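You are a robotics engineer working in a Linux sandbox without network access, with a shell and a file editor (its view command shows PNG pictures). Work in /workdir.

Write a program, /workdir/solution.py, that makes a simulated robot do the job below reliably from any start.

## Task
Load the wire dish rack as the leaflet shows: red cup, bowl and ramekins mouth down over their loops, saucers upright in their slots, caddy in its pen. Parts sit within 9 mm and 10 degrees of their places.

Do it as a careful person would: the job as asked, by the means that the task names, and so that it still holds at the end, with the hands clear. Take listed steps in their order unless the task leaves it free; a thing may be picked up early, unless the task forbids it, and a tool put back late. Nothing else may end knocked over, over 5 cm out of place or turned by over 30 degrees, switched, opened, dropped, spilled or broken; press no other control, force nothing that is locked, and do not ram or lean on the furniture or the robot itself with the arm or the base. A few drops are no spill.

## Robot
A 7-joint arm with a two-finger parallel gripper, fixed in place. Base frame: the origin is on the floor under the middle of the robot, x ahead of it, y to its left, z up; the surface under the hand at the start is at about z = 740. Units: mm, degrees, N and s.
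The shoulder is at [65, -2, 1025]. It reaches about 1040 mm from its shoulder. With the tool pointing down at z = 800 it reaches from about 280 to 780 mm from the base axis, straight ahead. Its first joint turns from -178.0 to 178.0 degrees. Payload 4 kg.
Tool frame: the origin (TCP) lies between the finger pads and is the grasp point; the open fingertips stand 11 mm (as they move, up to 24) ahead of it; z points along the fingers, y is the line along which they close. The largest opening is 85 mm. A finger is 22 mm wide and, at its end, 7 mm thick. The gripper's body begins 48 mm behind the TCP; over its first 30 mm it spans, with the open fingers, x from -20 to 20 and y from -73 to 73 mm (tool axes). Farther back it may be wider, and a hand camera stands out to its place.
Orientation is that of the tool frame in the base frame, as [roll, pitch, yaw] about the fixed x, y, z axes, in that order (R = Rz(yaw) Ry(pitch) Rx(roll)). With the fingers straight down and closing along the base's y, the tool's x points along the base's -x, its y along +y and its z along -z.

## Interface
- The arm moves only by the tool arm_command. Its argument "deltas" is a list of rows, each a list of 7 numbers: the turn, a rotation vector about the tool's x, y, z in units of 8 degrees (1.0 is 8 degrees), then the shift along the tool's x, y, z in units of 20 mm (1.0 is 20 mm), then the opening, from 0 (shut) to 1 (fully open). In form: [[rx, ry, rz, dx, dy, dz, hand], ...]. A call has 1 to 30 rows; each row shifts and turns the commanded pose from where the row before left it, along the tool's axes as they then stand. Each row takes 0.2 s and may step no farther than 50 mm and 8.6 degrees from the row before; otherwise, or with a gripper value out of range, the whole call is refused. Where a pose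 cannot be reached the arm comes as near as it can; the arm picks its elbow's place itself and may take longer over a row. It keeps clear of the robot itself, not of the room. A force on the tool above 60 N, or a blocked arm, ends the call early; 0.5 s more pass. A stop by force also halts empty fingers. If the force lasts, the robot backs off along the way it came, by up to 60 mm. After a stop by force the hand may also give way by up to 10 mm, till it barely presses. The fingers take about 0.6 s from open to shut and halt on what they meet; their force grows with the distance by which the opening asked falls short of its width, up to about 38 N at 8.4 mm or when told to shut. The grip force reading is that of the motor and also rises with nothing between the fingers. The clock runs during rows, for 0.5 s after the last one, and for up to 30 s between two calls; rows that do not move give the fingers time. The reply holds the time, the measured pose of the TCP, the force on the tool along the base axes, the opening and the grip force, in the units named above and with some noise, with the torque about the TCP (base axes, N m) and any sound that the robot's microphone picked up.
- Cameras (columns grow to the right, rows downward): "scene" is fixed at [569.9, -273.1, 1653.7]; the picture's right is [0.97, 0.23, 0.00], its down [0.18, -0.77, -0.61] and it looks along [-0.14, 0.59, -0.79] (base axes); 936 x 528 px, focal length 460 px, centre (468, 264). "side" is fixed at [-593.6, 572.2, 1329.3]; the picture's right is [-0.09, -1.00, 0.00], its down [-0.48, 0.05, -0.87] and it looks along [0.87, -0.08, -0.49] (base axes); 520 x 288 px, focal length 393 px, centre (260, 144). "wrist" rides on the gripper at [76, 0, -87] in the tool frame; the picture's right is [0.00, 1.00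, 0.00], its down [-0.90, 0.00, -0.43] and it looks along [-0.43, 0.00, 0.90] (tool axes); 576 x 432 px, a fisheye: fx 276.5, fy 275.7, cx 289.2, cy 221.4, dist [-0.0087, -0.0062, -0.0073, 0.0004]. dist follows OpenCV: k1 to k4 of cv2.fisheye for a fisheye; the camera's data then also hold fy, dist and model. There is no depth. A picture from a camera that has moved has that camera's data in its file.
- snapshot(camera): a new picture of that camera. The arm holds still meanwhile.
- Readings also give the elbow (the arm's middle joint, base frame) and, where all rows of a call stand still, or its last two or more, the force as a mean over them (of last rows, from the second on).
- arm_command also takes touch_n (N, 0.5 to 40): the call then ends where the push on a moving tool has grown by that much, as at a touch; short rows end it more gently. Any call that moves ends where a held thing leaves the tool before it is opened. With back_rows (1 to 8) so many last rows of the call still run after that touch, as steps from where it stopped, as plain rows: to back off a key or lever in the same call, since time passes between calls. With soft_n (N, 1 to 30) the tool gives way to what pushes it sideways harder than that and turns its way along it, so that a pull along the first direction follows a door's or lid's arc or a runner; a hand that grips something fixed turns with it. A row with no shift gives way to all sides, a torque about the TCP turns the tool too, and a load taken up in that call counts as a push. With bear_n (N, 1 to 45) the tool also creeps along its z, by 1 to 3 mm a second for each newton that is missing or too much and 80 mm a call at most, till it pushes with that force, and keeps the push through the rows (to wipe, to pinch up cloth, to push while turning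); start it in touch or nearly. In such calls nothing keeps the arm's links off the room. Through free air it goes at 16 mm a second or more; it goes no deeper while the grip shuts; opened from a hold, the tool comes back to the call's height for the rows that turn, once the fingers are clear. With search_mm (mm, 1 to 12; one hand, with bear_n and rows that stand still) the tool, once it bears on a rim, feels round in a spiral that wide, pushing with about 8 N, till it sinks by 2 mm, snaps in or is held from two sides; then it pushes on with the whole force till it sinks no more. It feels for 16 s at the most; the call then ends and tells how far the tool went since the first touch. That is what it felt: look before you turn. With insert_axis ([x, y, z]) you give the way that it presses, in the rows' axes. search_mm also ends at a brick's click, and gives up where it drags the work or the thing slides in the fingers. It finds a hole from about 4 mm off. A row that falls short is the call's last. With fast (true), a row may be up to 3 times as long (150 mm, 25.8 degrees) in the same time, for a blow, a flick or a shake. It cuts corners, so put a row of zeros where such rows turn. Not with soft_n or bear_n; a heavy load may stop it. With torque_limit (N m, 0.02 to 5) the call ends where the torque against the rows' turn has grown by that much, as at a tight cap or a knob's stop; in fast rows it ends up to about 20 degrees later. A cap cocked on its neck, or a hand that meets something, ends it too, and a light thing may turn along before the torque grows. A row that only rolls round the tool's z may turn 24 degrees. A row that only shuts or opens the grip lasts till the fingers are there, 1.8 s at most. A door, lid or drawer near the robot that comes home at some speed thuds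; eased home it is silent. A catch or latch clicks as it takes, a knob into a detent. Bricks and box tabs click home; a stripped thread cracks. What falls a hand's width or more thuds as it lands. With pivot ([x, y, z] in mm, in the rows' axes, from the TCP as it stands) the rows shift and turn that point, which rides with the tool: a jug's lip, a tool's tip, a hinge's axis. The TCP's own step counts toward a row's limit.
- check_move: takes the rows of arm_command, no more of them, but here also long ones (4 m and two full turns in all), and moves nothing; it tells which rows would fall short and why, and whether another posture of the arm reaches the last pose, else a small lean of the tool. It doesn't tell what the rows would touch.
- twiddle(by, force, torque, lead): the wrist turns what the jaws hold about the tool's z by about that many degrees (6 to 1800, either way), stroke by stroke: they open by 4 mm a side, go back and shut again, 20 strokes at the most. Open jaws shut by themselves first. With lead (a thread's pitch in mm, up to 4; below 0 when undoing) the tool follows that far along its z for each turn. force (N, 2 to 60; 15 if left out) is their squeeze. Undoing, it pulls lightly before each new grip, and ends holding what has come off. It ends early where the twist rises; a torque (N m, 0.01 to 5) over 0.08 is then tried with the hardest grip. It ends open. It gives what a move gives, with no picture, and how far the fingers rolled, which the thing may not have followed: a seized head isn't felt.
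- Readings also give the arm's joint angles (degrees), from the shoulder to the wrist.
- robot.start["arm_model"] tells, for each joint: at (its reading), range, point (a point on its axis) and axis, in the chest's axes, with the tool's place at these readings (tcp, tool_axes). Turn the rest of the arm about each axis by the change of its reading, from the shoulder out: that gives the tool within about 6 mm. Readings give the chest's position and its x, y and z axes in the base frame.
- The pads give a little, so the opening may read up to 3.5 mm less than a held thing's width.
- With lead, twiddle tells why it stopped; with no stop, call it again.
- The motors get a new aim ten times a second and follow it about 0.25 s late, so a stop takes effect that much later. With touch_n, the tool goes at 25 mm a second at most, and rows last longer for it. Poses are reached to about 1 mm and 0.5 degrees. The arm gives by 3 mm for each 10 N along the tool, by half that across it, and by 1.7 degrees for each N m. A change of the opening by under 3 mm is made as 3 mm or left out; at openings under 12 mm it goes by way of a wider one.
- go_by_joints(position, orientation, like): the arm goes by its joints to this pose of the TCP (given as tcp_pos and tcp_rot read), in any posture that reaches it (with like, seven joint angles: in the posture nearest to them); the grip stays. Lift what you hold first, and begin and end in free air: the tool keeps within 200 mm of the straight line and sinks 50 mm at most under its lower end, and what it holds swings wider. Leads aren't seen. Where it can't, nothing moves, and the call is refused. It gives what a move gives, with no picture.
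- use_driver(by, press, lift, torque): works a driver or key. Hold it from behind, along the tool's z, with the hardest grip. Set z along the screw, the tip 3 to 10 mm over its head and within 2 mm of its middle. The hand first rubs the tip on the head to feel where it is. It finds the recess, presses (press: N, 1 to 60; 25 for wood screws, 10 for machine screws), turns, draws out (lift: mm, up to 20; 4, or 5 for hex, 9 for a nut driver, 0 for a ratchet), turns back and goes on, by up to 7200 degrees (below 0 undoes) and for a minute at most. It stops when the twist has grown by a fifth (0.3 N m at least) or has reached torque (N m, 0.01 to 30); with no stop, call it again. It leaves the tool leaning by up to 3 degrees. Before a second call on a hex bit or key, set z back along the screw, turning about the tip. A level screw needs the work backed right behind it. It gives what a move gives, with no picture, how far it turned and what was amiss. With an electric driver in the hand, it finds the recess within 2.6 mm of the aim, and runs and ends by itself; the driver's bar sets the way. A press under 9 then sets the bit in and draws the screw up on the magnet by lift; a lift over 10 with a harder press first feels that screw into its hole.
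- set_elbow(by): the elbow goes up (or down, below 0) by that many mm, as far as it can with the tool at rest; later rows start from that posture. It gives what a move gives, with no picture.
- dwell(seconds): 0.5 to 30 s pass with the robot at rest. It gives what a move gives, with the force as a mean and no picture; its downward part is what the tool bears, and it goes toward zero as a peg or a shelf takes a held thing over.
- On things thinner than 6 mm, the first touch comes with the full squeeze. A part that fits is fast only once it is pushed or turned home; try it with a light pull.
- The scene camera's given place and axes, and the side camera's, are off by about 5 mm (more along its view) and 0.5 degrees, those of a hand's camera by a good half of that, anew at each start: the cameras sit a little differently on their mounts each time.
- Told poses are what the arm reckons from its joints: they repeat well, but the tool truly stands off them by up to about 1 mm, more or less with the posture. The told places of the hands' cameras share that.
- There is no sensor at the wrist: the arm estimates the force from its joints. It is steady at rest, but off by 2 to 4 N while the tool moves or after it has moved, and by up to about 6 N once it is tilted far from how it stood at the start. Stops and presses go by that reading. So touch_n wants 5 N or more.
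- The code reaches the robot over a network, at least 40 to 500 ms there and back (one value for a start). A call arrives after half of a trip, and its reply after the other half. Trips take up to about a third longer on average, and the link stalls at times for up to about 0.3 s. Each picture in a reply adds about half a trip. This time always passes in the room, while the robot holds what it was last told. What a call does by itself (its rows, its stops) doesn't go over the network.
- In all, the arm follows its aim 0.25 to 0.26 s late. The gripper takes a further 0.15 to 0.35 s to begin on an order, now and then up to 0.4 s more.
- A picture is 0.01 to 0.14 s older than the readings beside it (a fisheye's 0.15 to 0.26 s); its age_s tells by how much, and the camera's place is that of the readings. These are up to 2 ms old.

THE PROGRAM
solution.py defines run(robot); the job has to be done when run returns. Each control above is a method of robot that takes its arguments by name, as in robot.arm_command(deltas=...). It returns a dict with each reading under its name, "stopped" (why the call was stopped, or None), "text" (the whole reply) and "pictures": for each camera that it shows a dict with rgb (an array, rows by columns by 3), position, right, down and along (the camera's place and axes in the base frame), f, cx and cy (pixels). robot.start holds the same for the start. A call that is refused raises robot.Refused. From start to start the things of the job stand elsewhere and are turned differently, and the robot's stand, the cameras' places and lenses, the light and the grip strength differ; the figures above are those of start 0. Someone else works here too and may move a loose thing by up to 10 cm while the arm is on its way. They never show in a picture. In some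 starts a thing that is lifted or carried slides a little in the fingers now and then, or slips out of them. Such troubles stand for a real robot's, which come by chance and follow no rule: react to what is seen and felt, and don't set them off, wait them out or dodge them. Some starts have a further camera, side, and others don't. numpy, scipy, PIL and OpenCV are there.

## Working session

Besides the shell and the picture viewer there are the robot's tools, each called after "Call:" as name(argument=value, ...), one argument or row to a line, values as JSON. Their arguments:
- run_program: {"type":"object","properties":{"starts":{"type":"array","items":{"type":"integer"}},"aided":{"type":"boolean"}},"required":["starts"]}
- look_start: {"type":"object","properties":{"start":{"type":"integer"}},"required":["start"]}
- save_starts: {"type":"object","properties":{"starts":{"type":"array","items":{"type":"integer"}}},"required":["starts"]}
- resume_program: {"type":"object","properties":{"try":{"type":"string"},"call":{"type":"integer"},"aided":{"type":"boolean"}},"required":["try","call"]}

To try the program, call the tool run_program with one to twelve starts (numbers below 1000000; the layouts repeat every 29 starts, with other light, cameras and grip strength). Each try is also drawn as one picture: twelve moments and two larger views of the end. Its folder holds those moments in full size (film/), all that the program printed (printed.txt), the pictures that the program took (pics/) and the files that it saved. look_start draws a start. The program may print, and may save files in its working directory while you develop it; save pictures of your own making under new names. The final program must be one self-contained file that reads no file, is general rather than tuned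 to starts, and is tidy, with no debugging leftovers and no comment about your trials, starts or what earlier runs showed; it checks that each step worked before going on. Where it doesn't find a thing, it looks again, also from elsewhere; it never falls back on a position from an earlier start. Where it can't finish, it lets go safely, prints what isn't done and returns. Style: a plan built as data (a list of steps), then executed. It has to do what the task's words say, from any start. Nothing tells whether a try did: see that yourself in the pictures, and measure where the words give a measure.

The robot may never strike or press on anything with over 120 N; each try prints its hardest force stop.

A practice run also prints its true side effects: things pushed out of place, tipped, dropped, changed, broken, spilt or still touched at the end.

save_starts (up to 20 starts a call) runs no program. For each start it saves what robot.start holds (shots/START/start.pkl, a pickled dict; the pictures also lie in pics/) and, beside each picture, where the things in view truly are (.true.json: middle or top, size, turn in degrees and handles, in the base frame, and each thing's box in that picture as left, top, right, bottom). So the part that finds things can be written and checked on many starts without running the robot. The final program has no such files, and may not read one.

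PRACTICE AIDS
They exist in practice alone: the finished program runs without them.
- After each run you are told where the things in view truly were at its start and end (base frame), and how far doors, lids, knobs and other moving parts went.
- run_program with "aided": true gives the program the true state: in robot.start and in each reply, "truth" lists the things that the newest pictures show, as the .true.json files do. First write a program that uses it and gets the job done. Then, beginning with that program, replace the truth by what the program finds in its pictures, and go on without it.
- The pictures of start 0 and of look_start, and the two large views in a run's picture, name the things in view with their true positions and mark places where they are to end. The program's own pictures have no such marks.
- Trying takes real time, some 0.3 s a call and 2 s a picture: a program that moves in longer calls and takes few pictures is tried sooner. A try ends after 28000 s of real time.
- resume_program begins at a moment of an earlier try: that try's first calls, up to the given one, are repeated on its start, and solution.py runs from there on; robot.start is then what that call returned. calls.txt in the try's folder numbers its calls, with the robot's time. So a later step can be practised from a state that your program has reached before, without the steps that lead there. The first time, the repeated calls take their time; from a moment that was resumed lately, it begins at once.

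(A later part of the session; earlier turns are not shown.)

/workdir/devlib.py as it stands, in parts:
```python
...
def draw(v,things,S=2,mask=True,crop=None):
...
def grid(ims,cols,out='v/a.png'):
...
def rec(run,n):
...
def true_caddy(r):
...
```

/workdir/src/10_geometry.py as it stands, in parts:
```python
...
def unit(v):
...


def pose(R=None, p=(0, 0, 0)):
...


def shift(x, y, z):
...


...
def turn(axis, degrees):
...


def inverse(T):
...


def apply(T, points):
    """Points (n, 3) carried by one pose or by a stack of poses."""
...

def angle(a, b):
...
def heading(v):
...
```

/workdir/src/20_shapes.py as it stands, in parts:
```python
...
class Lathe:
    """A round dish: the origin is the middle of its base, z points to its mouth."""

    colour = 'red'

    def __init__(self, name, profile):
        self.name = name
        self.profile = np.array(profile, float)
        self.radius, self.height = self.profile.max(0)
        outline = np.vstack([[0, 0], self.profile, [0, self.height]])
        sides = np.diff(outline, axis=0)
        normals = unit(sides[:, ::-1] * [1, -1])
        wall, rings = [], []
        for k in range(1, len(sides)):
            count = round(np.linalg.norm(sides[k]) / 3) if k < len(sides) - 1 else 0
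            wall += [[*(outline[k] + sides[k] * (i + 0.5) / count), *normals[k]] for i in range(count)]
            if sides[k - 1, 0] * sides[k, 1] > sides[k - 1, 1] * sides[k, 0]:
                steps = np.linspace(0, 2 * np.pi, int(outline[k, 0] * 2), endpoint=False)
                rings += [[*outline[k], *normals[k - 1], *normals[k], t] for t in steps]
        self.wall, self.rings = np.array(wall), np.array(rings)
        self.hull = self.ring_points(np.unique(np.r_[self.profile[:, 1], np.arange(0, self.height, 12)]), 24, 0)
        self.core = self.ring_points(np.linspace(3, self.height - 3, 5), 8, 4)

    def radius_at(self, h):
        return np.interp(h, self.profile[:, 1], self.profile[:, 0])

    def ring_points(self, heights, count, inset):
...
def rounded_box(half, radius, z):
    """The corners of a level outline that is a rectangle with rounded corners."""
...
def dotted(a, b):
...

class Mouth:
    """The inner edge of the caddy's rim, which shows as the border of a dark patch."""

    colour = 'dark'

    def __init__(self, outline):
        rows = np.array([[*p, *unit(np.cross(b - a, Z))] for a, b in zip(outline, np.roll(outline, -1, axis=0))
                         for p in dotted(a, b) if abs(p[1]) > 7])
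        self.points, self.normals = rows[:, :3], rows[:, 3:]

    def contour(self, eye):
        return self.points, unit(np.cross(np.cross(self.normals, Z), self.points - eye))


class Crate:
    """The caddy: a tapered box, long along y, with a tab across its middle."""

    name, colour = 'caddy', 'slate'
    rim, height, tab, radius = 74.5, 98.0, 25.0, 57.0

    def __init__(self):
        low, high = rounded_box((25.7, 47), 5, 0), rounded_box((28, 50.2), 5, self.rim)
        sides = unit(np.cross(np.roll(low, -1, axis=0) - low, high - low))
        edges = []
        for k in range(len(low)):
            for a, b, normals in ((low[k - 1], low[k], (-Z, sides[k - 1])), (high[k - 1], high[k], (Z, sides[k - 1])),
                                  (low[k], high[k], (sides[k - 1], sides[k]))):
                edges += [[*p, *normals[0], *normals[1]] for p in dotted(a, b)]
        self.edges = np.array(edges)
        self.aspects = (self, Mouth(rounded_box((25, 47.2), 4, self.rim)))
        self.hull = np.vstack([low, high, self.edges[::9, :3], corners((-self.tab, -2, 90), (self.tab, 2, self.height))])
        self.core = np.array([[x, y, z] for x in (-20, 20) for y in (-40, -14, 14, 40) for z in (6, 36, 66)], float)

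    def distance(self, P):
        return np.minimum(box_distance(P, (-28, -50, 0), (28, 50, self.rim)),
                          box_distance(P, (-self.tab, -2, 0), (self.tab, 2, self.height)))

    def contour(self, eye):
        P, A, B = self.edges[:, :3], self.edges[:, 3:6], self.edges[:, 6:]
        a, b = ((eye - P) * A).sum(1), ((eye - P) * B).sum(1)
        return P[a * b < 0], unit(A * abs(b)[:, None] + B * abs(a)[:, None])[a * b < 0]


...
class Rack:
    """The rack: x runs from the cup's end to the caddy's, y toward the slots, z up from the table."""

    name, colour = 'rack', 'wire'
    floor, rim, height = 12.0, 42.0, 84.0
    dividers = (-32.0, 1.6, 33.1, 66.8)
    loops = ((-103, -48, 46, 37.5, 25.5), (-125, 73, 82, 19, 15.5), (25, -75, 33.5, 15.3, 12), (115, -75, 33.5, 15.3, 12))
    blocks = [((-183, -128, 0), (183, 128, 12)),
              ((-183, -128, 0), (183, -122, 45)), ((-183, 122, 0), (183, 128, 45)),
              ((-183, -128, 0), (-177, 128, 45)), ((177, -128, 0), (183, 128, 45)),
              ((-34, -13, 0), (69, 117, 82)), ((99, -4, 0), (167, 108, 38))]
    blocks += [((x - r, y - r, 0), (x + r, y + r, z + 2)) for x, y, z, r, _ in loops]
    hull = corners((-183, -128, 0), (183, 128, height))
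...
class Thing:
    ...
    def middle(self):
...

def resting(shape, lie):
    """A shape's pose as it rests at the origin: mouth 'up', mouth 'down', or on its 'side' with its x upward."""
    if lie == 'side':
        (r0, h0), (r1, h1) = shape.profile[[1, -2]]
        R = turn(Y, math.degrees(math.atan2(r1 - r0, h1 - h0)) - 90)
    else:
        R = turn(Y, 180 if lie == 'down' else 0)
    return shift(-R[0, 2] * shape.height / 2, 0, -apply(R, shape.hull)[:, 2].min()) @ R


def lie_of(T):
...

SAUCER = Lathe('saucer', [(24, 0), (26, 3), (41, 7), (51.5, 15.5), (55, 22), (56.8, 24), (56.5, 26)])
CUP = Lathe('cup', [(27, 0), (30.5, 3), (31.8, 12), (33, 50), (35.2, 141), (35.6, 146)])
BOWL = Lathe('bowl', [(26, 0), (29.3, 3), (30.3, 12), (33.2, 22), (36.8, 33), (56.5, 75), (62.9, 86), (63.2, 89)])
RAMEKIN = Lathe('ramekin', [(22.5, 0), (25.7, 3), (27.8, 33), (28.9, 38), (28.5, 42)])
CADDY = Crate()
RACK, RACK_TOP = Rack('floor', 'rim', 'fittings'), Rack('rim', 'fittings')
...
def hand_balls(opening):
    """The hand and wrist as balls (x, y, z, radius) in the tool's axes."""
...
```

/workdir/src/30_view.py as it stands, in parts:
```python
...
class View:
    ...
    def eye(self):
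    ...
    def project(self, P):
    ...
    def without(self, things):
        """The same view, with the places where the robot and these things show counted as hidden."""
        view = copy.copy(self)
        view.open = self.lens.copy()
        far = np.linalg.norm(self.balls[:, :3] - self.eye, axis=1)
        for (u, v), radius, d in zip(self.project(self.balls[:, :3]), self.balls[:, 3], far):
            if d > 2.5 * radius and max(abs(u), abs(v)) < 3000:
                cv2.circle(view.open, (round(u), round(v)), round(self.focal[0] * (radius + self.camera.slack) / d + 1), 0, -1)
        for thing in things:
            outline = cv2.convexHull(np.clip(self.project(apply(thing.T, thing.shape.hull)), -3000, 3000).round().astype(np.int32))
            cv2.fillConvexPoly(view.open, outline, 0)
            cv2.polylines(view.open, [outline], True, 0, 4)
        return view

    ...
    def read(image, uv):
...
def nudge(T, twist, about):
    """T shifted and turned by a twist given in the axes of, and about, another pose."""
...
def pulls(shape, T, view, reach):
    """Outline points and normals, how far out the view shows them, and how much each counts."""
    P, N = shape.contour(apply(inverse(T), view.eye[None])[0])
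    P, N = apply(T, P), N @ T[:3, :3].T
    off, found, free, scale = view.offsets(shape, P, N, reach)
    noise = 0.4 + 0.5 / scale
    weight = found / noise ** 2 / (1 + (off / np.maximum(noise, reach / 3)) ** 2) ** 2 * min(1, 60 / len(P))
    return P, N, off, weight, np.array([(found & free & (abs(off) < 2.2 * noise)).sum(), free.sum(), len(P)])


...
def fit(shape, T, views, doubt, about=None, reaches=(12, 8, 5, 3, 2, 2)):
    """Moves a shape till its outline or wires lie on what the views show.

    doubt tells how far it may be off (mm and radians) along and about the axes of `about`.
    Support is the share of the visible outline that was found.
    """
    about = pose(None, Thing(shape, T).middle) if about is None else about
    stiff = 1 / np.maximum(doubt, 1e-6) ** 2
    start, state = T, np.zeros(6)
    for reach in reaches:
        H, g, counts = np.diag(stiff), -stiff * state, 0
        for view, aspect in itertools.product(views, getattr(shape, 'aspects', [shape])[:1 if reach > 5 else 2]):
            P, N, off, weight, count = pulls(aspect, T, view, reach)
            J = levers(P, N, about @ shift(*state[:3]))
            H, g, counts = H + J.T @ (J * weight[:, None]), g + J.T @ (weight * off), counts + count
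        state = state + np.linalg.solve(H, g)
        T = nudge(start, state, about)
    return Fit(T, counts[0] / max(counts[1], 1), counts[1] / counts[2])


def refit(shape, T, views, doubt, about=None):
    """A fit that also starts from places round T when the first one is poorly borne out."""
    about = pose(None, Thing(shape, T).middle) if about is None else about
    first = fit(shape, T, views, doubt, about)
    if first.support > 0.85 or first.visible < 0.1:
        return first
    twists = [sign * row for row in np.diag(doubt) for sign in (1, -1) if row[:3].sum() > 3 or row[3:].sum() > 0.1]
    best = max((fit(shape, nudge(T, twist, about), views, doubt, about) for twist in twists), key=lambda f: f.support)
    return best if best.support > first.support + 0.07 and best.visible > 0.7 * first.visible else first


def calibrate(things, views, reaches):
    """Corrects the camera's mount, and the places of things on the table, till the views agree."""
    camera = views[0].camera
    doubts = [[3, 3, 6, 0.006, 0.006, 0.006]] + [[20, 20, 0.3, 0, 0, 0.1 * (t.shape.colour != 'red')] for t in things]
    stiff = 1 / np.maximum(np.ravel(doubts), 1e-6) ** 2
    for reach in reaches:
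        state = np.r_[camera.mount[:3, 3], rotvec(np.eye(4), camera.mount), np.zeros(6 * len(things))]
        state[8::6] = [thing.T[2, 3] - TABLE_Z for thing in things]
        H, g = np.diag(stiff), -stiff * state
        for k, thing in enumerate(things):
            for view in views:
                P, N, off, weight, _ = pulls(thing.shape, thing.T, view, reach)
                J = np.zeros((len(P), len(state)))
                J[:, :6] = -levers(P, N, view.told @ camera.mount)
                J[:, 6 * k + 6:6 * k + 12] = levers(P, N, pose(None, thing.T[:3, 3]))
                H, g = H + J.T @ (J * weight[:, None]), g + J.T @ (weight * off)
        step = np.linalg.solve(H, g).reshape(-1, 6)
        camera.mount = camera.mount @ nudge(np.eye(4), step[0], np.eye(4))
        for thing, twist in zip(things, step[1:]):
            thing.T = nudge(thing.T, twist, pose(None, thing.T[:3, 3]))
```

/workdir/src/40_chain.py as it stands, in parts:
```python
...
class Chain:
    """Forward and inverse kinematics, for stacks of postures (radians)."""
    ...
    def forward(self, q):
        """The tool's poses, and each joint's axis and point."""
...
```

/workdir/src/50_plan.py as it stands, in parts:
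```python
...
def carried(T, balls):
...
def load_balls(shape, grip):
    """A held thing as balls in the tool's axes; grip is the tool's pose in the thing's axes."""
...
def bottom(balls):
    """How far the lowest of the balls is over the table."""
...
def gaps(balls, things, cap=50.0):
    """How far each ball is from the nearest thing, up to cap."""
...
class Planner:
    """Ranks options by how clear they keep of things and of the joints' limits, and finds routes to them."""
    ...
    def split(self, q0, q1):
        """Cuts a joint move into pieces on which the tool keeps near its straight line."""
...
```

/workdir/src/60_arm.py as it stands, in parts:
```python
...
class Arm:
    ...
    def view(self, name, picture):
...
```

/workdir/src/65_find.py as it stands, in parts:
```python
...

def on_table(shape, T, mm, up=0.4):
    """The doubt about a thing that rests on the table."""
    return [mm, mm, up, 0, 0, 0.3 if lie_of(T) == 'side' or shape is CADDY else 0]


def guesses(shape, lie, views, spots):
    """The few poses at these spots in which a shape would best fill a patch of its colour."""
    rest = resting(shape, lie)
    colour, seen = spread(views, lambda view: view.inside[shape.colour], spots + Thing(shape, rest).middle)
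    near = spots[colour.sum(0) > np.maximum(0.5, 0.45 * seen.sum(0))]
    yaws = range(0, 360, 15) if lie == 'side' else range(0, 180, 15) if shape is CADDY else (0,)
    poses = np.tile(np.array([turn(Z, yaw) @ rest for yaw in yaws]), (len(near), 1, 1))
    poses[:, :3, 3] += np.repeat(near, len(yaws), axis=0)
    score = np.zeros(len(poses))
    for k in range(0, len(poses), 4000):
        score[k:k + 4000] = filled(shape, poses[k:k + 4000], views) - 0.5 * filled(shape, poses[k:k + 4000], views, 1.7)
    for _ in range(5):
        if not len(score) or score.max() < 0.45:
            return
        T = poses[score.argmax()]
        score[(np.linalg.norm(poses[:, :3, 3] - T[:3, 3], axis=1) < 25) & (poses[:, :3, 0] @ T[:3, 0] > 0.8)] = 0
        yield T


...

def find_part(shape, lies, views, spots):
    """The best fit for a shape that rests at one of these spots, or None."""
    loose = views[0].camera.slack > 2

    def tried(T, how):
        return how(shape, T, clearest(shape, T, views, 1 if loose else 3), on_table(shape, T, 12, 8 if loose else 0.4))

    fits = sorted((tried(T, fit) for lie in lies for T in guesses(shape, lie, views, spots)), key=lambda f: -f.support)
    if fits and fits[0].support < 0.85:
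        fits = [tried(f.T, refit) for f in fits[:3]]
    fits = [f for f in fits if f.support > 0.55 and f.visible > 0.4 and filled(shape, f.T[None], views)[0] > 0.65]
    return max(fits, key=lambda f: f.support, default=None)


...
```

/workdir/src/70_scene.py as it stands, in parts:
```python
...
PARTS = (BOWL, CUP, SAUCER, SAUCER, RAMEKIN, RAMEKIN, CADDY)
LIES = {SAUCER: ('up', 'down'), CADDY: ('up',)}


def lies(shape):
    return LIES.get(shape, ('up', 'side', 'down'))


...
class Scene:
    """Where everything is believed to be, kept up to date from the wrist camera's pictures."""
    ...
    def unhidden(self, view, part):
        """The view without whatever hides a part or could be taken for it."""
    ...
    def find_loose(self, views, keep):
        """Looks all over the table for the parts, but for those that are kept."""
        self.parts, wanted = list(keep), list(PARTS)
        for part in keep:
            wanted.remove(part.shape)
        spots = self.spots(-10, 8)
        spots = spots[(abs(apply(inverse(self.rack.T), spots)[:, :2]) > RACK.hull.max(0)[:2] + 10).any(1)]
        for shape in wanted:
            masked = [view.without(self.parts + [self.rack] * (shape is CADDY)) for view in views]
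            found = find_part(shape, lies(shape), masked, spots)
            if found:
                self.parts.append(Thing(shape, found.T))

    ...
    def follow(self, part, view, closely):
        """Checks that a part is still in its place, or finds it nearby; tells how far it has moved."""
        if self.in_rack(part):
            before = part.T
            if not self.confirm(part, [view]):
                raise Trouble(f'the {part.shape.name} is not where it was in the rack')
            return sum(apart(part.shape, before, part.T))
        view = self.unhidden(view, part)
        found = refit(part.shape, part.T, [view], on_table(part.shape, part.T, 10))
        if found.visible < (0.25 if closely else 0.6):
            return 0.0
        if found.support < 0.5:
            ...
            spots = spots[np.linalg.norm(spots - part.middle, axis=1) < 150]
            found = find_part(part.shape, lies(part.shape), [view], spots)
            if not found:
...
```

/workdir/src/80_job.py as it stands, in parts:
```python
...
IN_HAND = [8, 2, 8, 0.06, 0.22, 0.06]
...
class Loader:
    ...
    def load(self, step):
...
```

```bash
cd /workdir && cat > t8.py <<'EOF'
from devlib import *
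ims=[]
for a in sys.argv[1:]:
    run,ns=a.split(':')
    for n in ns.split(','):
        r=rec(run,int(n)); th=[(t.shape,t.T) for t in r['things']]
        im=draw(r['view'],th,1,False); cv2.putText(im,f'{run[4:]} {n}',(5,20),0,.6,(255,255,0),1); ims.append(im)
grid(ims,3)
EOF
python t8.py 008_start5:85,88,345,348,375 008_start12:193
```

```text
(no output)
```

View /workdir/v/a.png

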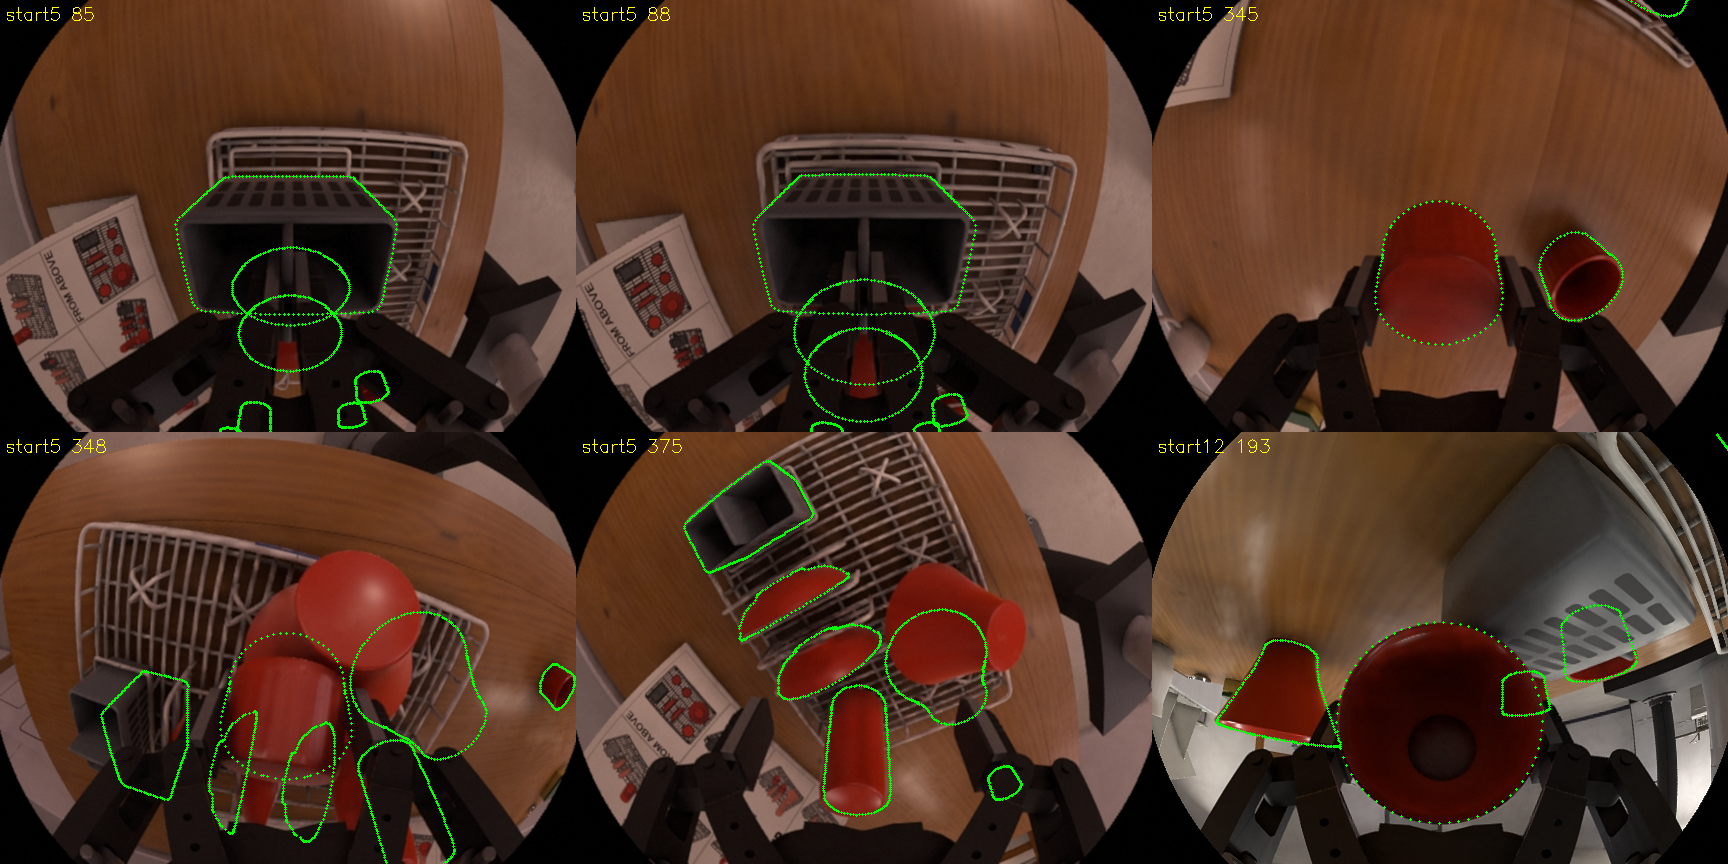

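```bash
cd /workdir && sed -n 344,349p runs/008_start5/calls.txt; cat > t9.py <<'EOF'
from devlib import *
r=rec('008_start5',345); e=rec('008_start5',348)
start=pickle.load(open('runs/008_start5/start.pkl','rb')); ch=Chain(start); P=Planner(ch)
held=r['things'][r['held']]; things=[t for t in r['things'] if t is not held]+[Thing(RACK,r['rack'])]
print(np.degrees(r['q']).round(),np.degrees(e['q']).round(), r['T'][:3,3], e['T'][:3,3])
hand=np.vstack([hand_balls(r['opening']),load_balls(held.shape,r['grip'])])
route=P.route(r['q'],e['q'],hand,things,0)
print([np.degrees(q).round() for q in route])
bowl=[t for t in things if t.shape is BOWL][0]; print(bowl.T[:3,3])
q0=r['q']
for q in route:
    T=ch.forward(np.linspace(q0,q,12))[0]; b=carried(T,hand)
    for t,g,bb in zip(T,gaps(b,[bowl],200).min(1),b): print(t[:3,3].round(),round(g),round(bottom(bb)))
    q0=q
EOF
python t9.py
```

```text
344 501.2 s arm_command
345 501.3 s snapshot
346 503.8 s go_by_joints
347 506.6 s go_by_joints
348 506.7 s snapshot
349 506.9 s snapshot
[ 28.  39.  26.  99. -22.  47. -72.] [ -38.   29.    2.  100.    0.   52. -133.] [527.5  90.5 826.7] [ 397.9 -285.8  885.7]
[array([  -5.,   34.,   14.,   99.,  -11.,   50., -102.]), array([ -38.,   29.,    2.,  100.,    0.,   52., -133.])]
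[ 428.05 -160.03  844.39]
[528.  90. 827.] 164 50
[529.  72. 829.] 150 52
[529.  53. 831.] 136 54
[529.  34. 833.] 124 56
[528.  16. 835.] 113 58
[526.  -3. 837.] 103 60
[524. -21. 840.] 89 62
[521. -40. 842.] 75 65
[517. -58. 845.] 61 67
[513. -76. 847.] 47 70
[508. -94. 850.] 34 72
[ 502. -111.  852.] 21 75
[ 502. -111.  852.] 21 75
[ 496. -129.  855.] 9 78
[ 488. -146.  858.] 0 80
[ 481. -163.  861.] -8 83
[ 473. -180.  864.] -11 86
[ 464. -196.  867.] -8 89
[ 454. -212.  870.] -1 92
[ 444. -228.  873.] 9 95
[ 433. -243.  876.] 21 98
[ 422. -258.  879.] 35 102
[ 410. -272.  882.] 50 105
[ 397. -286.  885.] 65 108
```

```bash
cd /workdir && cat > hist.py <<'EOF'
import sys,glob,pickle,numpy as np
np.set_printoptions(precision=0,suppress=True)
for run in sys.argv[1:]:
    last={}; st=pickle.load(open(f'runs/{run}/start.pkl','rb'))
    known=[dict(t,n=0,held=False) for t in st['truth']]
    print(run)
    for f in sorted(glob.glob(f'runs/{run}/rec*.pkl')):
        r=pickle.load(open(f,'rb')); used=set()
        for t in sorted(r['truth'],key=lambda t:min([np.linalg.norm(np.subtract(k['centre'],t['centre'])) for k in known if k['name']==t['name']] or [0])):
            c=[(np.linalg.norm(np.subtract(k['centre'],t['centre'])),i) for i,k in enumerate(known) if k['name']==t['name'] and i not in used]
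            if not c: known.append(dict(t,n=r['n'],held=False)); used.add(len(known)-1); continue
            d,i=min(c); used.add(i); k=known[i]
            near=np.linalg.norm(r['T'][:3,3]-t['centre'])<90 and 'rack' not in t['name']
            if d>4 and not near and not k['held']: print('  ',k['n'],'->',r['n'],t['name'],k['centre'],t['centre'],'d',round(d),'tilt',t.get('tilt'),'yaw',k['yaw'],t['yaw'])
            known[i]=dict(t,n=r['n'],held=near and r['held'] is not None)
EOF
python hist.py 008_start3 008_start5 008_start12 | cut -c1-140 | head -60
```

```text
008_start3
   131 -> 140 red cup [619.0, 154.0, 773.0] [623.0, 143.0, 773.0] d 12 tilt 88 yaw 72.0 78.0
   231 -> 240 red bowl [559.0, 228.0, 782.0] [554.0, 208.0, 782.0] d 21 tilt 67 yaw 41.0 49.0
008_start5
   177 -> 180 red ramekin [393.0, -16.0, 761.0] [368.0, -10.0, 761.0] d 26 tilt 0 yaw 176.0 -170.0
   345 -> 348 red saucer [514.0, -322.0, 808.0] [512.0, -297.0, 808.0] d 25 tilt 86 yaw 3.0 -132.0
   345 -> 348 wire dish rack [466.0, -267.0, 782.0] [460.0, -304.0, 782.0] d 37 tilt 0 yaw -95.0 -97.0
   345 -> 348 spoon caddy [508.0, -405.0, 801.0] [495.0, -442.0, 801.0] d 39 tilt 0 yaw -94.0 -97.0
   345 -> 348 red cup [548.0, -147.0, 825.0] [548.0, -187.0, 825.0] d 40 tilt 180 yaw 3.0 16.0
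   345 -> 348 red saucer [520.0, -258.0, 808.0] [503.0, -361.0, 808.0] d 104 tilt 86 yaw -105.0 1.0
   467 -> 470 red bowl [407.0, -232.0, 812.0] [425.0, -207.0, 799.0] d 33 tilt 178 yaw -102.0 -105.0
   470 -> 472 red bowl [425.0, -207.0, 799.0] [428.0, -190.0, 797.0] d 17 tilt 180 yaw -105.0 -107.0
   535 -> 538 red bowl [428.0, -190.0, 797.0] [422.0, -192.0, 797.0] d 6 tilt 180 yaw -107.0 -96.0
008_start12
   105 -> 113 red cup [652.0, 106.0, 813.0] [778.0, 177.0, 813.0] d 145 tilt 0 yaw 81.0 -75.0
   265 -> 268 red cup [522.0, 309.0, 773.0] [499.0, 287.0, 773.0] d 32 tilt 88 yaw 47.0 46.0
   287 -> 295 spoon caddy [506.0, 54.0, 767.0] [505.0, 66.0, 767.0] d 12 tilt 88 yaw -176.0 -176.0
   311 -> 319 spoon caddy [505.0, 66.0, 767.0] [504.0, 76.0, 767.0] d 10 tilt 88 yaw -176.0 -176.0
   335 -> 343 spoon caddy [504.0, 76.0, 767.0] [503.0, 89.0, 767.0] d 13 tilt 88 yaw -176.0 -176.0
   359 -> 367 spoon caddy [503.0, 89.0, 767.0] [507.0, 83.0, 767.0] d 7 tilt 88 yaw -176.0 -178.0
   383 -> 391 spoon caddy [507.0, 83.0, 767.0] [509.0, 77.0, 767.0] d 6 tilt 88 yaw -178.0 -178.0
   407 -> 409 spoon caddy [509.0, 77.0, 767.0] [517.0, 65.0, 767.0] d 14 tilt 88 yaw -178.0 -176.0
   505 -> 515 red bowl [594.0, 144.0, 782.0] [602.0, 145.0, 782.0] d 8 tilt 67 yaw -142.0 -133.0
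   505 -> 515 spoon caddy [522.0, 55.0, 767.0] [530.0, 56.0, 767.0] d 8 tilt 88 yaw -171.0 -173.0
   505 -> 515 red ramekin [463.0, 77.0, 767.0] [472.0, 75.0, 767.0] d 9 tilt 85 yaw -129.0 -139.0
   533 -> 537 spoon caddy [531.0, 54.0, 767.0] [543.0, 55.0, 767.0] d 12 tilt 88 yaw -172.0 -168.0
   533 -> 537 red bowl [602.0, 145.0, 782.0] [688.0, 125.0, 782.0] d 88 tilt 67 yaw -133.0 -35.0
   654 -> 657 red ramekin [369.0, 221.0, 761.0] [357.0, 183.0, 761.0] d 40 tilt 0 yaw -165.0 -171.0
   781 -> 789 spoon caddy [545.0, 54.0, 767.0] [551.0, 52.0, 767.0] d 6 tilt 88 yaw -168.0 -171.0
```

```bash
cd /workdir && cat > t10.py <<'EOF'
from devlib import *
def rect(v,T,face,S=4):
    if face=='x':
        s=np.sign(apply(inverse(T),v.eye[None])[0][0]); y,z=np.meshgrid(np.arange(-56,56,1/S),np.arange(104,-6,-1/S))
        P=np.dstack([s*(25.7+2.3*z/74.5),y,z])
    elif face=='y':
        s=np.sign(apply(inverse(T),v.eye[None])[0][1]); x,z=np.meshgrid(np.arange(-56,56,1/S),np.arange(104,-6,-1/S))
        P=np.dstack([x,s*(47+3.2*z/74.5),z])
    uv=v.project(apply(T,P)).astype(np.float32)
    im=cv2.remap(v.raw,uv,None,cv2.INTER_CUBIC); im=(np.clip(im/150.,0,1)**.7*255).astype(np.uint8)
    for k in range(-50,51,10): cv2.line(im,((k+56)*S,110*S-8),((k+56)*S,110*S),(0,255,0),1); cv2.line(im,((k+56)*S,0),((k+56)*S,8),(0,255,0),1)
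    for k in range(0,101,10): cv2.line(im,(0,(104-k)*S),(8,(104-k)*S),(0,255,0),1)
    return im
if __name__=='__main__':
    c=[]
    for run in ('008_start3','008_start5','008_start12'):
        for f in sorted(glob.glob(f'runs/{run}/rec*.pkl')):
            r=pickle.load(open(f,'rb')); t=[t for t in r['truth'] if 'caddy' in t['name']]
            if not t or r['cam']!='wrist' or t[0]['tilt']>1: continue
            T=true_caddy(r); e=apply(inverse(T),np.array([r['pic']['position']]))[0]-[0,0,40]
            d=np.linalg.norm(e); w=unit(T[:3,3]+[0,0,40]-r['pic']['position'])@r['pic']['along']
            if w>.75: c.append((abs(e[0])/d/d,abs(e[1])/d/d,run,r['n']))
    ims=[]
    for face,k,m in (('x',0,5),('y',1,3)):
        for a in sorted(c,key=lambda a:-a[k])[:m*2:2]:
            r=rec(a[2],a[3]); T=true_caddy(r); print(a); ims.append(rect(r['view'],T,face))
    grid(ims,4)
EOF
python t10.py
```

```text
(np.float64(0.002951736460038876), np.float64(1.7512609249061534e-05), '008_start12', 105)
(np.float64(0.002947305033676024), np.float64(1.4188711320904667e-06), '008_start12', 102)
(np.float64(0.0029353418894504588), np.float64(3.990580222000186e-05), '008_start3', 79)
(np.float64(0.002934352120793821), np.float64(3.326531915943464e-05), '008_start3', 90)
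(np.float64(0.0029245750392310863), np.float64(1.6663460844715456e-05), '008_start3', 88)
(np.float64(0.0004734112013390371), np.float64(0.003872827977586949), '008_start5', 541)
(np.float64(0.001324261297948806), np.float64(0.0030197877062863626), '008_start5', 395)
(np.float64(0.001247685969984658), np.float64(0.002919005583629433), '008_start5', 402)
```

View /workdir/v/a.png

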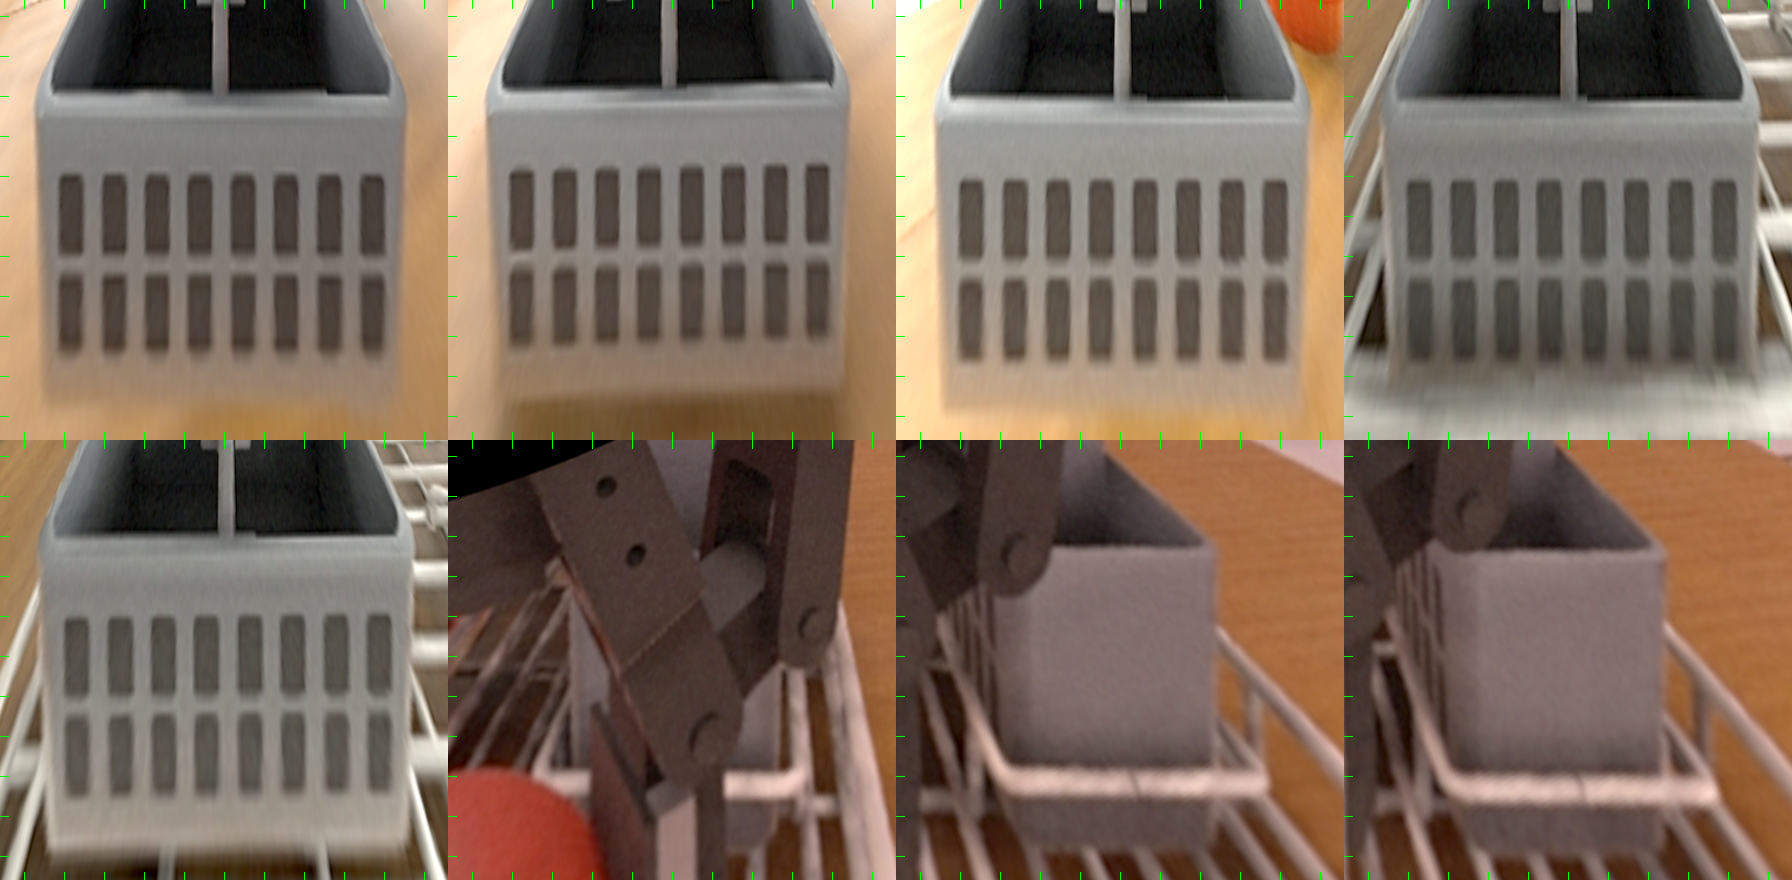

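```bash
cd /workdir && cp -r src src_v1 && python - <<'EOF'
import re
def sub(f,a,b,n=1):
    s=open(f).read(); assert s.count(a)>=1,(f,a); open(f,'w').write(s.replace(a,b) if n==0 else s.replace(a,b,n))
f='src/20_shapes.py'
sub(f,'''        self.core = self.ring_points(np.linspace(3, self.height - 3, 5), 8, 4)
''','''        self.core = self.ring_points(np.linspace(3, self.height - 3, 5), 8, 4)
        self.lies = {'up': np.eye(4), 'down': turn(Y, 180)}
        if self.height > self.radius:
            self.lies['side'] = turn(Y, -heading(self.profile[-2] - self.profile[1]))
''')
s=open(f).read()
a=s.index('class Mouth:'); b=s.index('class Crate:')
s=s[:a]+'''class Patches:
    """The borders of dark patches in one face of the caddy; they run anticlockwise as seen from outside."""

    colour = 'dark'

    def __init__(self, outlines, face, keep=lambda p: True):
        rows = np.array([[*p, *unit(b - a)] for outline in outlines for a, b in zip(outline, np.roll(outline, -1, axis=0))
                         for p in dotted(a, b) if keep(p)])
        self.points, self.tangents, self.face = rows[:, :3], rows[:, 3:], face

    def contour(self, eye):
        seen = unit(eye - self.points) @ self.face > 0.25
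        return self.points[seen], unit(np.cross(self.tangents, eye - self.points))[seen]


'''+s[b:]
s=s.replace('''        self.aspects = (self, Mouth(rounded_box((25, 47.2), 4, self.rim)))
''','''        slots = np.array([[(25.7 + (z + dz) / 32, y + dy, z + dz) for dy, dz in ((-3, 0), (3, 0), (3, 19.7), (-3, 19.7))]
                          for y in np.arange(-3.5, 4) * 10.75 for z in (13.5, 38.3)])
        self.marks = [Patches([rounded_box((25, 47.2), 4, self.rim)], Z, lambda p: abs(p[1]) > 7),
                      Patches(slots, X), Patches(slots * [-1, -1, 1], -X)]
        self.lies = {'up': np.eye(4), 'side': turn(Y, -88.2), 'end': turn(X, 87.5), 'down': turn(X, 155)}
''')
s=s.replace('"""The caddy: a tapered box, long along y, with a tab across its middle."""','"""The caddy: a tapered box, long along y, with a tab across its middle and dark slots on its long sides."""')
a=s.index('def resting('); b=s.index('SAUCER = ')
s=s[:a]+'''def resting(shape, lie):
    """A shape's pose as it rests with its middle over the origin; on its 'side' x is upward, on its 'end' y."""
    R = shape.lies[lie]
    return shift(*(-R[:2, 2] * shape.height / 2), -apply(R, shape.hull)[:, 2].min()) @ R


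'''+s[b:]
s=s.replace("    colour = 'red'\n","    colour, marks = 'red', []\n").replace("    name, colour = 'rack', 'wire'\n","    name, colour, marks = 'rack', 'wire', []\n")
open(f,'w').write(s)

f='src/30_view.py'
sub(f,'''            outline = cv2.convexHull(np.clip(self.project(apply(thing.T, thing.shape.hull)), -3000, 3000).round().astype(np.int32))
            cv2.fillConvexPoly(view.open, outline, 0)
            cv2.polylines(view.open, [outline], True, 0, 4)
''','''            P = apply(thing.T, thing.shape.hull)
            P = P[unit(P - self.eye) @ self.told[:3, 2] > -0.2]
            if len(P):
                outline = cv2.convexHull(np.clip(self.project(P), -3000, 3000).round().astype(np.int32))
                cv2.fillConvexPoly(view.open, outline, 0)
                cv2.polylines(view.open, [outline], True, 0, 4)
''')
sub(f,'''    P, N = apply(T, P), N @ T[:3, :3].T
    off,''','''    P, N = apply(T, P), N @ T[:3, :3].T
    if not len(P):
        return P, N, np.zeros(0), np.zeros(0), np.zeros(3)
    off,''')
sub(f,"getattr(shape, 'aspects', [shape])[:1 if reach > 5 else 2]","[shape] + shape.marks * (reach <= 5)")
f='src/65_find.py'
sub(f,'''def on_table(shape, T, mm, up=0.4):
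    """The doubt about a thing that rests on the table."""
    return [mm, mm, up, 0, 0, 0.3 if lie_of(T) == 'side' or shape is CADDY else 0]
''','''def on_table(mm, up=0.4):
    """The doubt about a thing that rests on the table."""
    return [mm, mm, up, 0, 0, 0.3]
''')
sub(f,"yaws = range(0, 360, 15) if lie == 'side' else range(0, 180, 15) if shape is CADDY else (0,)","yaws = range(0, 360, 15) if lie == 'side' or shape is CADDY else (0,)")
sub(f,"def find_part(shape, lies, views, spots):","def find_part(shape, views, spots):")
sub(f,"on_table(shape, T, 12, 8 if loose else 0.4)","on_table(12, 8 if loose else 0.4)")
sub(f,"for lie in lies for T","for lie in shape.lies for T")
f='src/70_scene.py'
sub(f,'''LIES = {SAUCER: ('up', 'down'), CADDY: ('up',)}


def lies(shape):
    return LIES.get(shape, ('up', 'side', 'down'))
''','')
sub(f,"find_part(shape, lies(shape), masked, spots)","find_part(shape, masked, spots)")
sub(f,"find_part(part.shape, lies(part.shape), [view], spots)","find_part(part.shape, [view], spots)")
sub(f,"on_table(part.shape, part.T, 10)","on_table(10)")
EOF
cat > t11.py <<'EOF'
from devlib import *
for s in (CUP,BOWL,RAMEKIN,CADDY):
    for l in s.lies: T=resting(s,l); print(s.name,l,round(angle(T[:3,2],Z),1),Thing(s,T).middle,T[2,:3])
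# slot calibration: fit with outline+mouth only on table views, then see offsets of slot edges
import collections
acc=collections.defaultdict(list); ims=[]
for run,ns in (('008_start3',(72,74,76,79)),('008_start5',(72,74,76,79,125,128,130,150,152,154,157)),('008_start12',(98,100,102,105))):
    for n in ns:
        r=rec(run,n); v=r['view']; T=true_caddy(r)
        m=CADDY.marks; CADDY.marks=m[:1]; f=fit(CADDY,T,[v],[3,3,1,0.003,0.003,.05]); CADDY.marks=m
        g=fit(CADDY,T,[v],[3,3,1,0.003,0.003,.05])
        print(run,n,round(f.support,2),round(g.support,2),(inverse(T)@f.T)[:3,3],(inverse(T)@g.T)[:3,3])
        for a in m[1:]:
            P,N,off,w,c=pulls(a,f.T,v,3)
            if len(P):
                Q=apply(inverse(f.T),P); Nn=N@f.T[:3,:3]
                for q,nn,o,ww in zip(Q,Nn,off,w):
                    if ww>0:
                        if abs(nn[1])<.5: acc[('z',round(q[2]))].append(o/nn[2])
                        else: acc[('y',round(abs(q[1])))].append(o/nn[1]*np.sign(q[1]))
        if n in (76,79): ims.append(draw(v,[(a,g.T) for a in [CADDY]+m],3,False,(160,130,420,340)))
for k in sorted(acc): print(k,len(acc[k]),round(float(np.median(acc[k])),2))
grid(ims,2)
EOF
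python t11.py
```

```text
cup up 0.0 [ 0.  0. 73.] [0. 0. 1.]
cup down 180.0 [ 0.  0. 73.] [-0.  0. -1.]
cup side 88.0 [ 0.    0.   33.86] [1.   0.   0.03]
bowl up 0.0 [ 0.   0.  44.5] [0. 0. 1.]
bowl down 180.0 [ 0.   0.  44.5] [-0.  0. -1.]
bowl side 68.0 [ 0.    0.   42.73] [0.93 0.   0.38]
ramekin up 0.0 [ 0.  0. 21.] [0. 0. 1.]
ramekin down 180.0 [ 0.  0. 21.] [-0.  0. -1.]
ramekin side 84.8 [ 0.    0.   27.23] [1.   0.   0.09]
caddy up 0.0 [ 0.  0. 49.] [0. 0. 1.]
caddy side 88.2 [ 0.    0.   27.23] [1.   0.   0.03]
caddy end 87.5 [ 0.    0.   49.09] [0.   1.   0.04]
caddy down 155.0 [ 0.    0.   45.25] [ 0.    0.42 -0.91]
008_start3 72 0.98 0.98 [-0.22  0.47 -0.35] [-0.22  0.47 -0.35]
008_start3 74 0.9 0.95 [-0.09  0.4  -0.16] [-0.06  0.74 -0.26]
008_start3 76 0.89 0.96 [ 0.23  0.99 -0.58] [ 0.13  0.86 -0.2 ]
008_start3 79 0.96 0.98 [ 0.28  0.72 -0.85] [ 0.16  0.69 -0.49]
008_start5 72 0.99 0.99 [-0.61  0.97 -0.33] [-0.61  0.97 -0.33]
008_start5 74 0.95 0.96 [0.03 1.09 0.2 ] [0.21 0.97 0.48]
008_start5 76 0.84 0.94 [-0.77  1.08  0.31] [-0.73  0.81  0.36]
008_start5 79 0.93 0.97 [-0.41  1.02  0.39] [-0.4   0.8   0.42]
008_start5 125 0.93 0.96 [-0.66  0.02  0.24] [-0.85 -0.04  0.22]
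008_start5 128 0.96 0.98 [-0.95  0.58  0.8 ] [-1.04  0.51  0.83]
008_start5 130 0.94 0.98 [-0.68  0.36  0.72] [-0.81  0.28  0.7 ]
008_start5 150 0.99 0.99 [-1.14  0.66  0.67] [-1.14  0.66  0.67]
008_start5 152 0.99 0.99 [0.12 0.12 0.16] [0.08 0.09 0.16]
008_start5 154 0.96 0.97 [-0.7   0.38  0.75] [-0.81  0.33  0.73]
008_start5 157 0.92 0.97 [-0.78  0.06  0.61] [-0.92  0.01  0.61]
008_start12 98 0.98 0.98 [ 0.91 -1.32 -0.71] [ 0.91 -1.32 -0.71]
008_start12 100 0.92 0.93 [ 0.44 -1.17  0.67] [ 0.48 -1.11  0.58]
008_start12 102 0.94 0.97 [ 1.36 -0.53 -0.68] [ 1.22 -0.7  -0.25]
008_start12 105 0.94 0.96 [ 0.69 -0.51 -0.87] [ 0.5  -0.66 -0.25]
('y', 2) 383 0.13
('y', 8) 383 0.02
('y', 13) 378 -0.01
('y', 19) 382 -0.03
('y', 24) 364 0.09
('y', 30) 375 0.08
('y', 35) 362 0.14
('y', 41) 372 0.09
('z', 13) 20 1.23
('z', 14) 156 0.88
('z', 33) 192 0.81
('z', 38) 190 1.85
('z', 58) 228 1.56
```

```bash
cd /workdir && cat > ed.py <<'EOF'
def sub(f,a,b):
    f='/workdir/src/'+f; s=open(f).read(); assert s.count(a)==1,(f,s.count(a),a); open(f,'w').write(s.replace(a,b))
def cut(f,a,b,new):
    f='/workdir/src/'+f; s=open(f).read(); i=s.index(a); j=s.index(b,i+1) if b else len(s); open(f,'w').write(s[:i]+new+s[j:])
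EOF
python - <<'EOF'
from ed import *
sub('20_shapes.py','(3, 19.7), (-3, 19.7)','(3, 19.6), (-3, 19.6)')
sub('20_shapes.py','for z in (13.5, 38.3)','for z in (14.4, 40)')
cut('30_view.py','def refit(','def calibrate(','''def refit(shape, T, views, doubt, about=None):
    """The best of fits that begin ever farther round T; the search ends at one that is well borne out."""
    about = pose(None, Thing(shape, T).middle) if about is None else about
    best = fit(shape, T, views, doubt, about, (4, 3, 2, 2))
    steps = [row for row in np.diag(doubt) if row[:3].sum() > 3 or row[3:].sum() > 0.1]
    for twist in [np.zeros(6)] + [k * step for k in (1, -1, 2.2, -2.2) for step in steps]:
        if best.support > 0.88 or best.visible < 0.1:
            break
        other = fit(shape, nudge(T, twist, about), views, doubt, about)
        if other.support > best.support + 0.05 and other.visible > 0.7 * best.visible:
            best = other
    return best


''')
EOF
cat > t12.py <<'EOF'
from devlib import *
import time,collections
# in-hand chain test
def truth_err(shape,T,truth):
    mid=Thing(shape,T).middle; c=[t for t in truth if t['name'].endswith(shape.name)]
    if not c: return None
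    t=min(c,key=lambda t:np.linalg.norm(mid-t['centre'])); return mid-t['centre'],angle(T[:3,2],Z),t['tilt']
if __name__=='__main__':
  only=sys.argv[1]; stat=collections.defaultdict(list)
  for run in sys.argv[2:]:
    G=None
    for f in sorted(glob.glob(f'runs/{run}/rec*.pkl')):
        r0=pickle.load(open(f,'rb'))
        if r0['held'] is None: G=None; continue
        if only not in ('all',r0['parts'][r0['held']][0]): continue
        r=rec(run,r0['n']); part=r['things'][r['held']]
        if r['opening']>80: continue
        G=r['grip'] if G is None else G
        sc=Scene(r['table']); sc.parts=r['things']; sc.rack=Thing(RACK,r['rack']); part.T=r['T']@inverse(G)
        t0=time.time(); fo=refit(part.shape,part.T,[sc.unhidden(r['view'],part)],IN_HAND,r['T'])
        if fo.visible>.15 and fo.support>.5: G=inverse(fo.T)@r['T']
        e=truth_err(part.shape,fo.T,r['truth'])
        if e:
            et=r['T'][:3,:3].T@e[0]; stat[part.shape.name,round(e[2]/45)].append([*et,abs(e[1]-e[2]),fo.support])
            if np.linalg.norm(e[0])>3.5 or abs(e[1]-e[2])>3.5: print(run,r['n'],part.shape.name,f'sup {fo.support:.2f} vis {fo.visible:.2f}',et.round(1),round(e[1]),e[2],f'{time.time()-t0:.1f}s')
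  for k,v in sorted(stat.items()): print(k,len(v),np.median(v,0),np.percentile(np.abs(v),90,axis=0))
EOF
python t12.py all 008_start3 008_start5 | cut -c1-150 | awk 'NR%2==0 || /^\(/'
```

```text
008_start3 162 cup sup 1.00 vis 0.75 [-1.9 -1.  -4.8] 93 88 0.0s
008_start3 167 cup sup 0.98 vis 0.70 [-2.2 -0.7 -4.6] 92 88 0.0s
008_start3 355 ramekin sup 0.95 vis 0.53 [ 2.5 -0.4 -2.7] 178 180 0.0s
008_start3 361 ramekin sup 1.00 vis 0.57 [ 2.5  0.6 -3.1] 179 177 0.0s
008_start3 386 ramekin sup 0.96 vis 0.42 [ 0.6 -0.3 -2.4] 91 85 0.0s
008_start3 432 ramekin sup 1.00 vis 0.57 [ 2.   1.  -3.4] 177 179 0.0s
008_start5 177 cup sup 0.98 vis 0.70 [-0.9 -2.  -3.3] 3 1 0.0s
008_start5 348 ramekin sup 0.43 vis 0.64 [26.   7.7  7.9] 175 148 0.1s
008_start5 384 ramekin sup 1.00 vis 0.59 [ 1.3 -0.8 -3.8] 178 180 0.0s
008_start5 390 ramekin sup 0.72 vis 0.50 [ 4.9  0.3 -5.3] 171 178 0.1s
008_start5 395 ramekin sup 0.73 vis 0.48 [ 4.8  0.  -4.8] 168 177 0.1s
008_start5 400 ramekin sup 0.71 vis 0.45 [ 1.8  0.  -3.5] 176 178 0.1s
008_start5 405 ramekin sup 0.73 vis 0.53 [ 1.9  0.1 -3.7] 178 176 0.1s
008_start5 410 ramekin sup 0.77 vis 0.55 [ 3.2  0.2 -4.7] 177 174 0.1s
008_start5 415 ramekin sup 0.82 vis 0.59 [ 2.9  0.8 -4.7] 176 176 0.1s
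008_start5 419 ramekin sup 0.77 vis 0.45 [ 1.6  0.5 -4.1] 179 176 0.1s
008_start5 425 ramekin sup 1.00 vis 0.58 [ 1.3 -0.2 -3.3] 177 180 0.0s
008_start5 457 ramekin sup 0.78 vis 0.43 [ 2.3 -0.3 -4.6] 179 175 0.1s
008_start5 462 ramekin sup 0.85 vis 0.55 [ 4.1  0.9 -5.3] 176 168 0.1s
008_start5 467 ramekin sup 0.83 vis 0.56 [ 4.7 -0.  -5.4] 176 166 0.1s
008_start5 472 ramekin sup 0.94 vis 0.55 [ 4.3  0.4 -5. ] 178 168 0.0s
008_start5 477 ramekin sup 0.78 vis 0.60 [ 3.3  0.6 -5.2] 175 180 0.1s
008_start5 482 ramekin sup 0.93 vis 0.73 [ 3.   0.8 -4.1] 178 178 0.1s
008_start5 535 ramekin sup 0.94 vis 0.58 [ 1.9 -0.9 -3. ] 177 180 0.0s
008_start5 543 ramekin sup 0.60 vis 0.61 [ 4.5  0.7 -5.6] 171 180 0.1s
('bowl', 0) 2 [-0.3  -0.67 -0.23  0.14  0.97] [0.36 0.86 0.23 0.14 0.98]
('bowl', 1) 3 [ 0.14  0.06 -0.36  0.83  0.98] [0.52 0.25 0.37 0.91 0.99]
('bowl', 2) 3 [-0.45  0.38 -0.83  0.21  0.98] [1.04 0.95 0.97 1.28 0.99]
('bowl', 4) 12 [ 0.28 -0.38 -1.68  1.04  1.  ] [0.9  0.61 2.3  1.41 1.  ]
('caddy', 0) 28 [-0.6  -0.16 -0.68  0.29  0.89] [0.91 0.82 1.12 0.59 0.97]
('cup', 0) 2 [-0.38 -0.29 -2.64  1.82  0.98] [0.86 1.99 3.13 1.94 0.98]
('cup', 2) 8 [-0.93  0.05 -2.26  1.05  1.  ] [1.98 1.28 4.63 4.45 1.  ]
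('cup', 4) 12 [-0.03 -0.66 -0.74  0.31  1.  ] [0.68 1.17 1.24 0.67 1.  ]
('ramekin', 0) 4 [ 0.38 -0.02 -2.07  2.28  0.96] [0.88 0.7  2.98 2.54 0.97]
('ramekin', 2) 14 [ 0.57 -0.42 -1.18  1.13  0.99] [1.36 0.95 2.35 3.34 1.  ]
('ramekin', 3) 3 [26.01  7.71  4.64 24.18  0.44] [26.58  7.76  7.21 26.11  0.86]
('ramekin', 4) 52 [ 2.23  0.23 -3.78  2.37  0.87] [4.68 0.81 5.26 8.87 1.  ]
('saucer', 0) 4 [-0.53  0.97  0.8   0.23  0.99] [1.49 1.94 1.62 0.62 1.  ]
('saucer', 2) 12 [-0.19  0.35  0.48  0.47  0.9 ] [1.39 1.57 1.7  1.83 1.  ]
```

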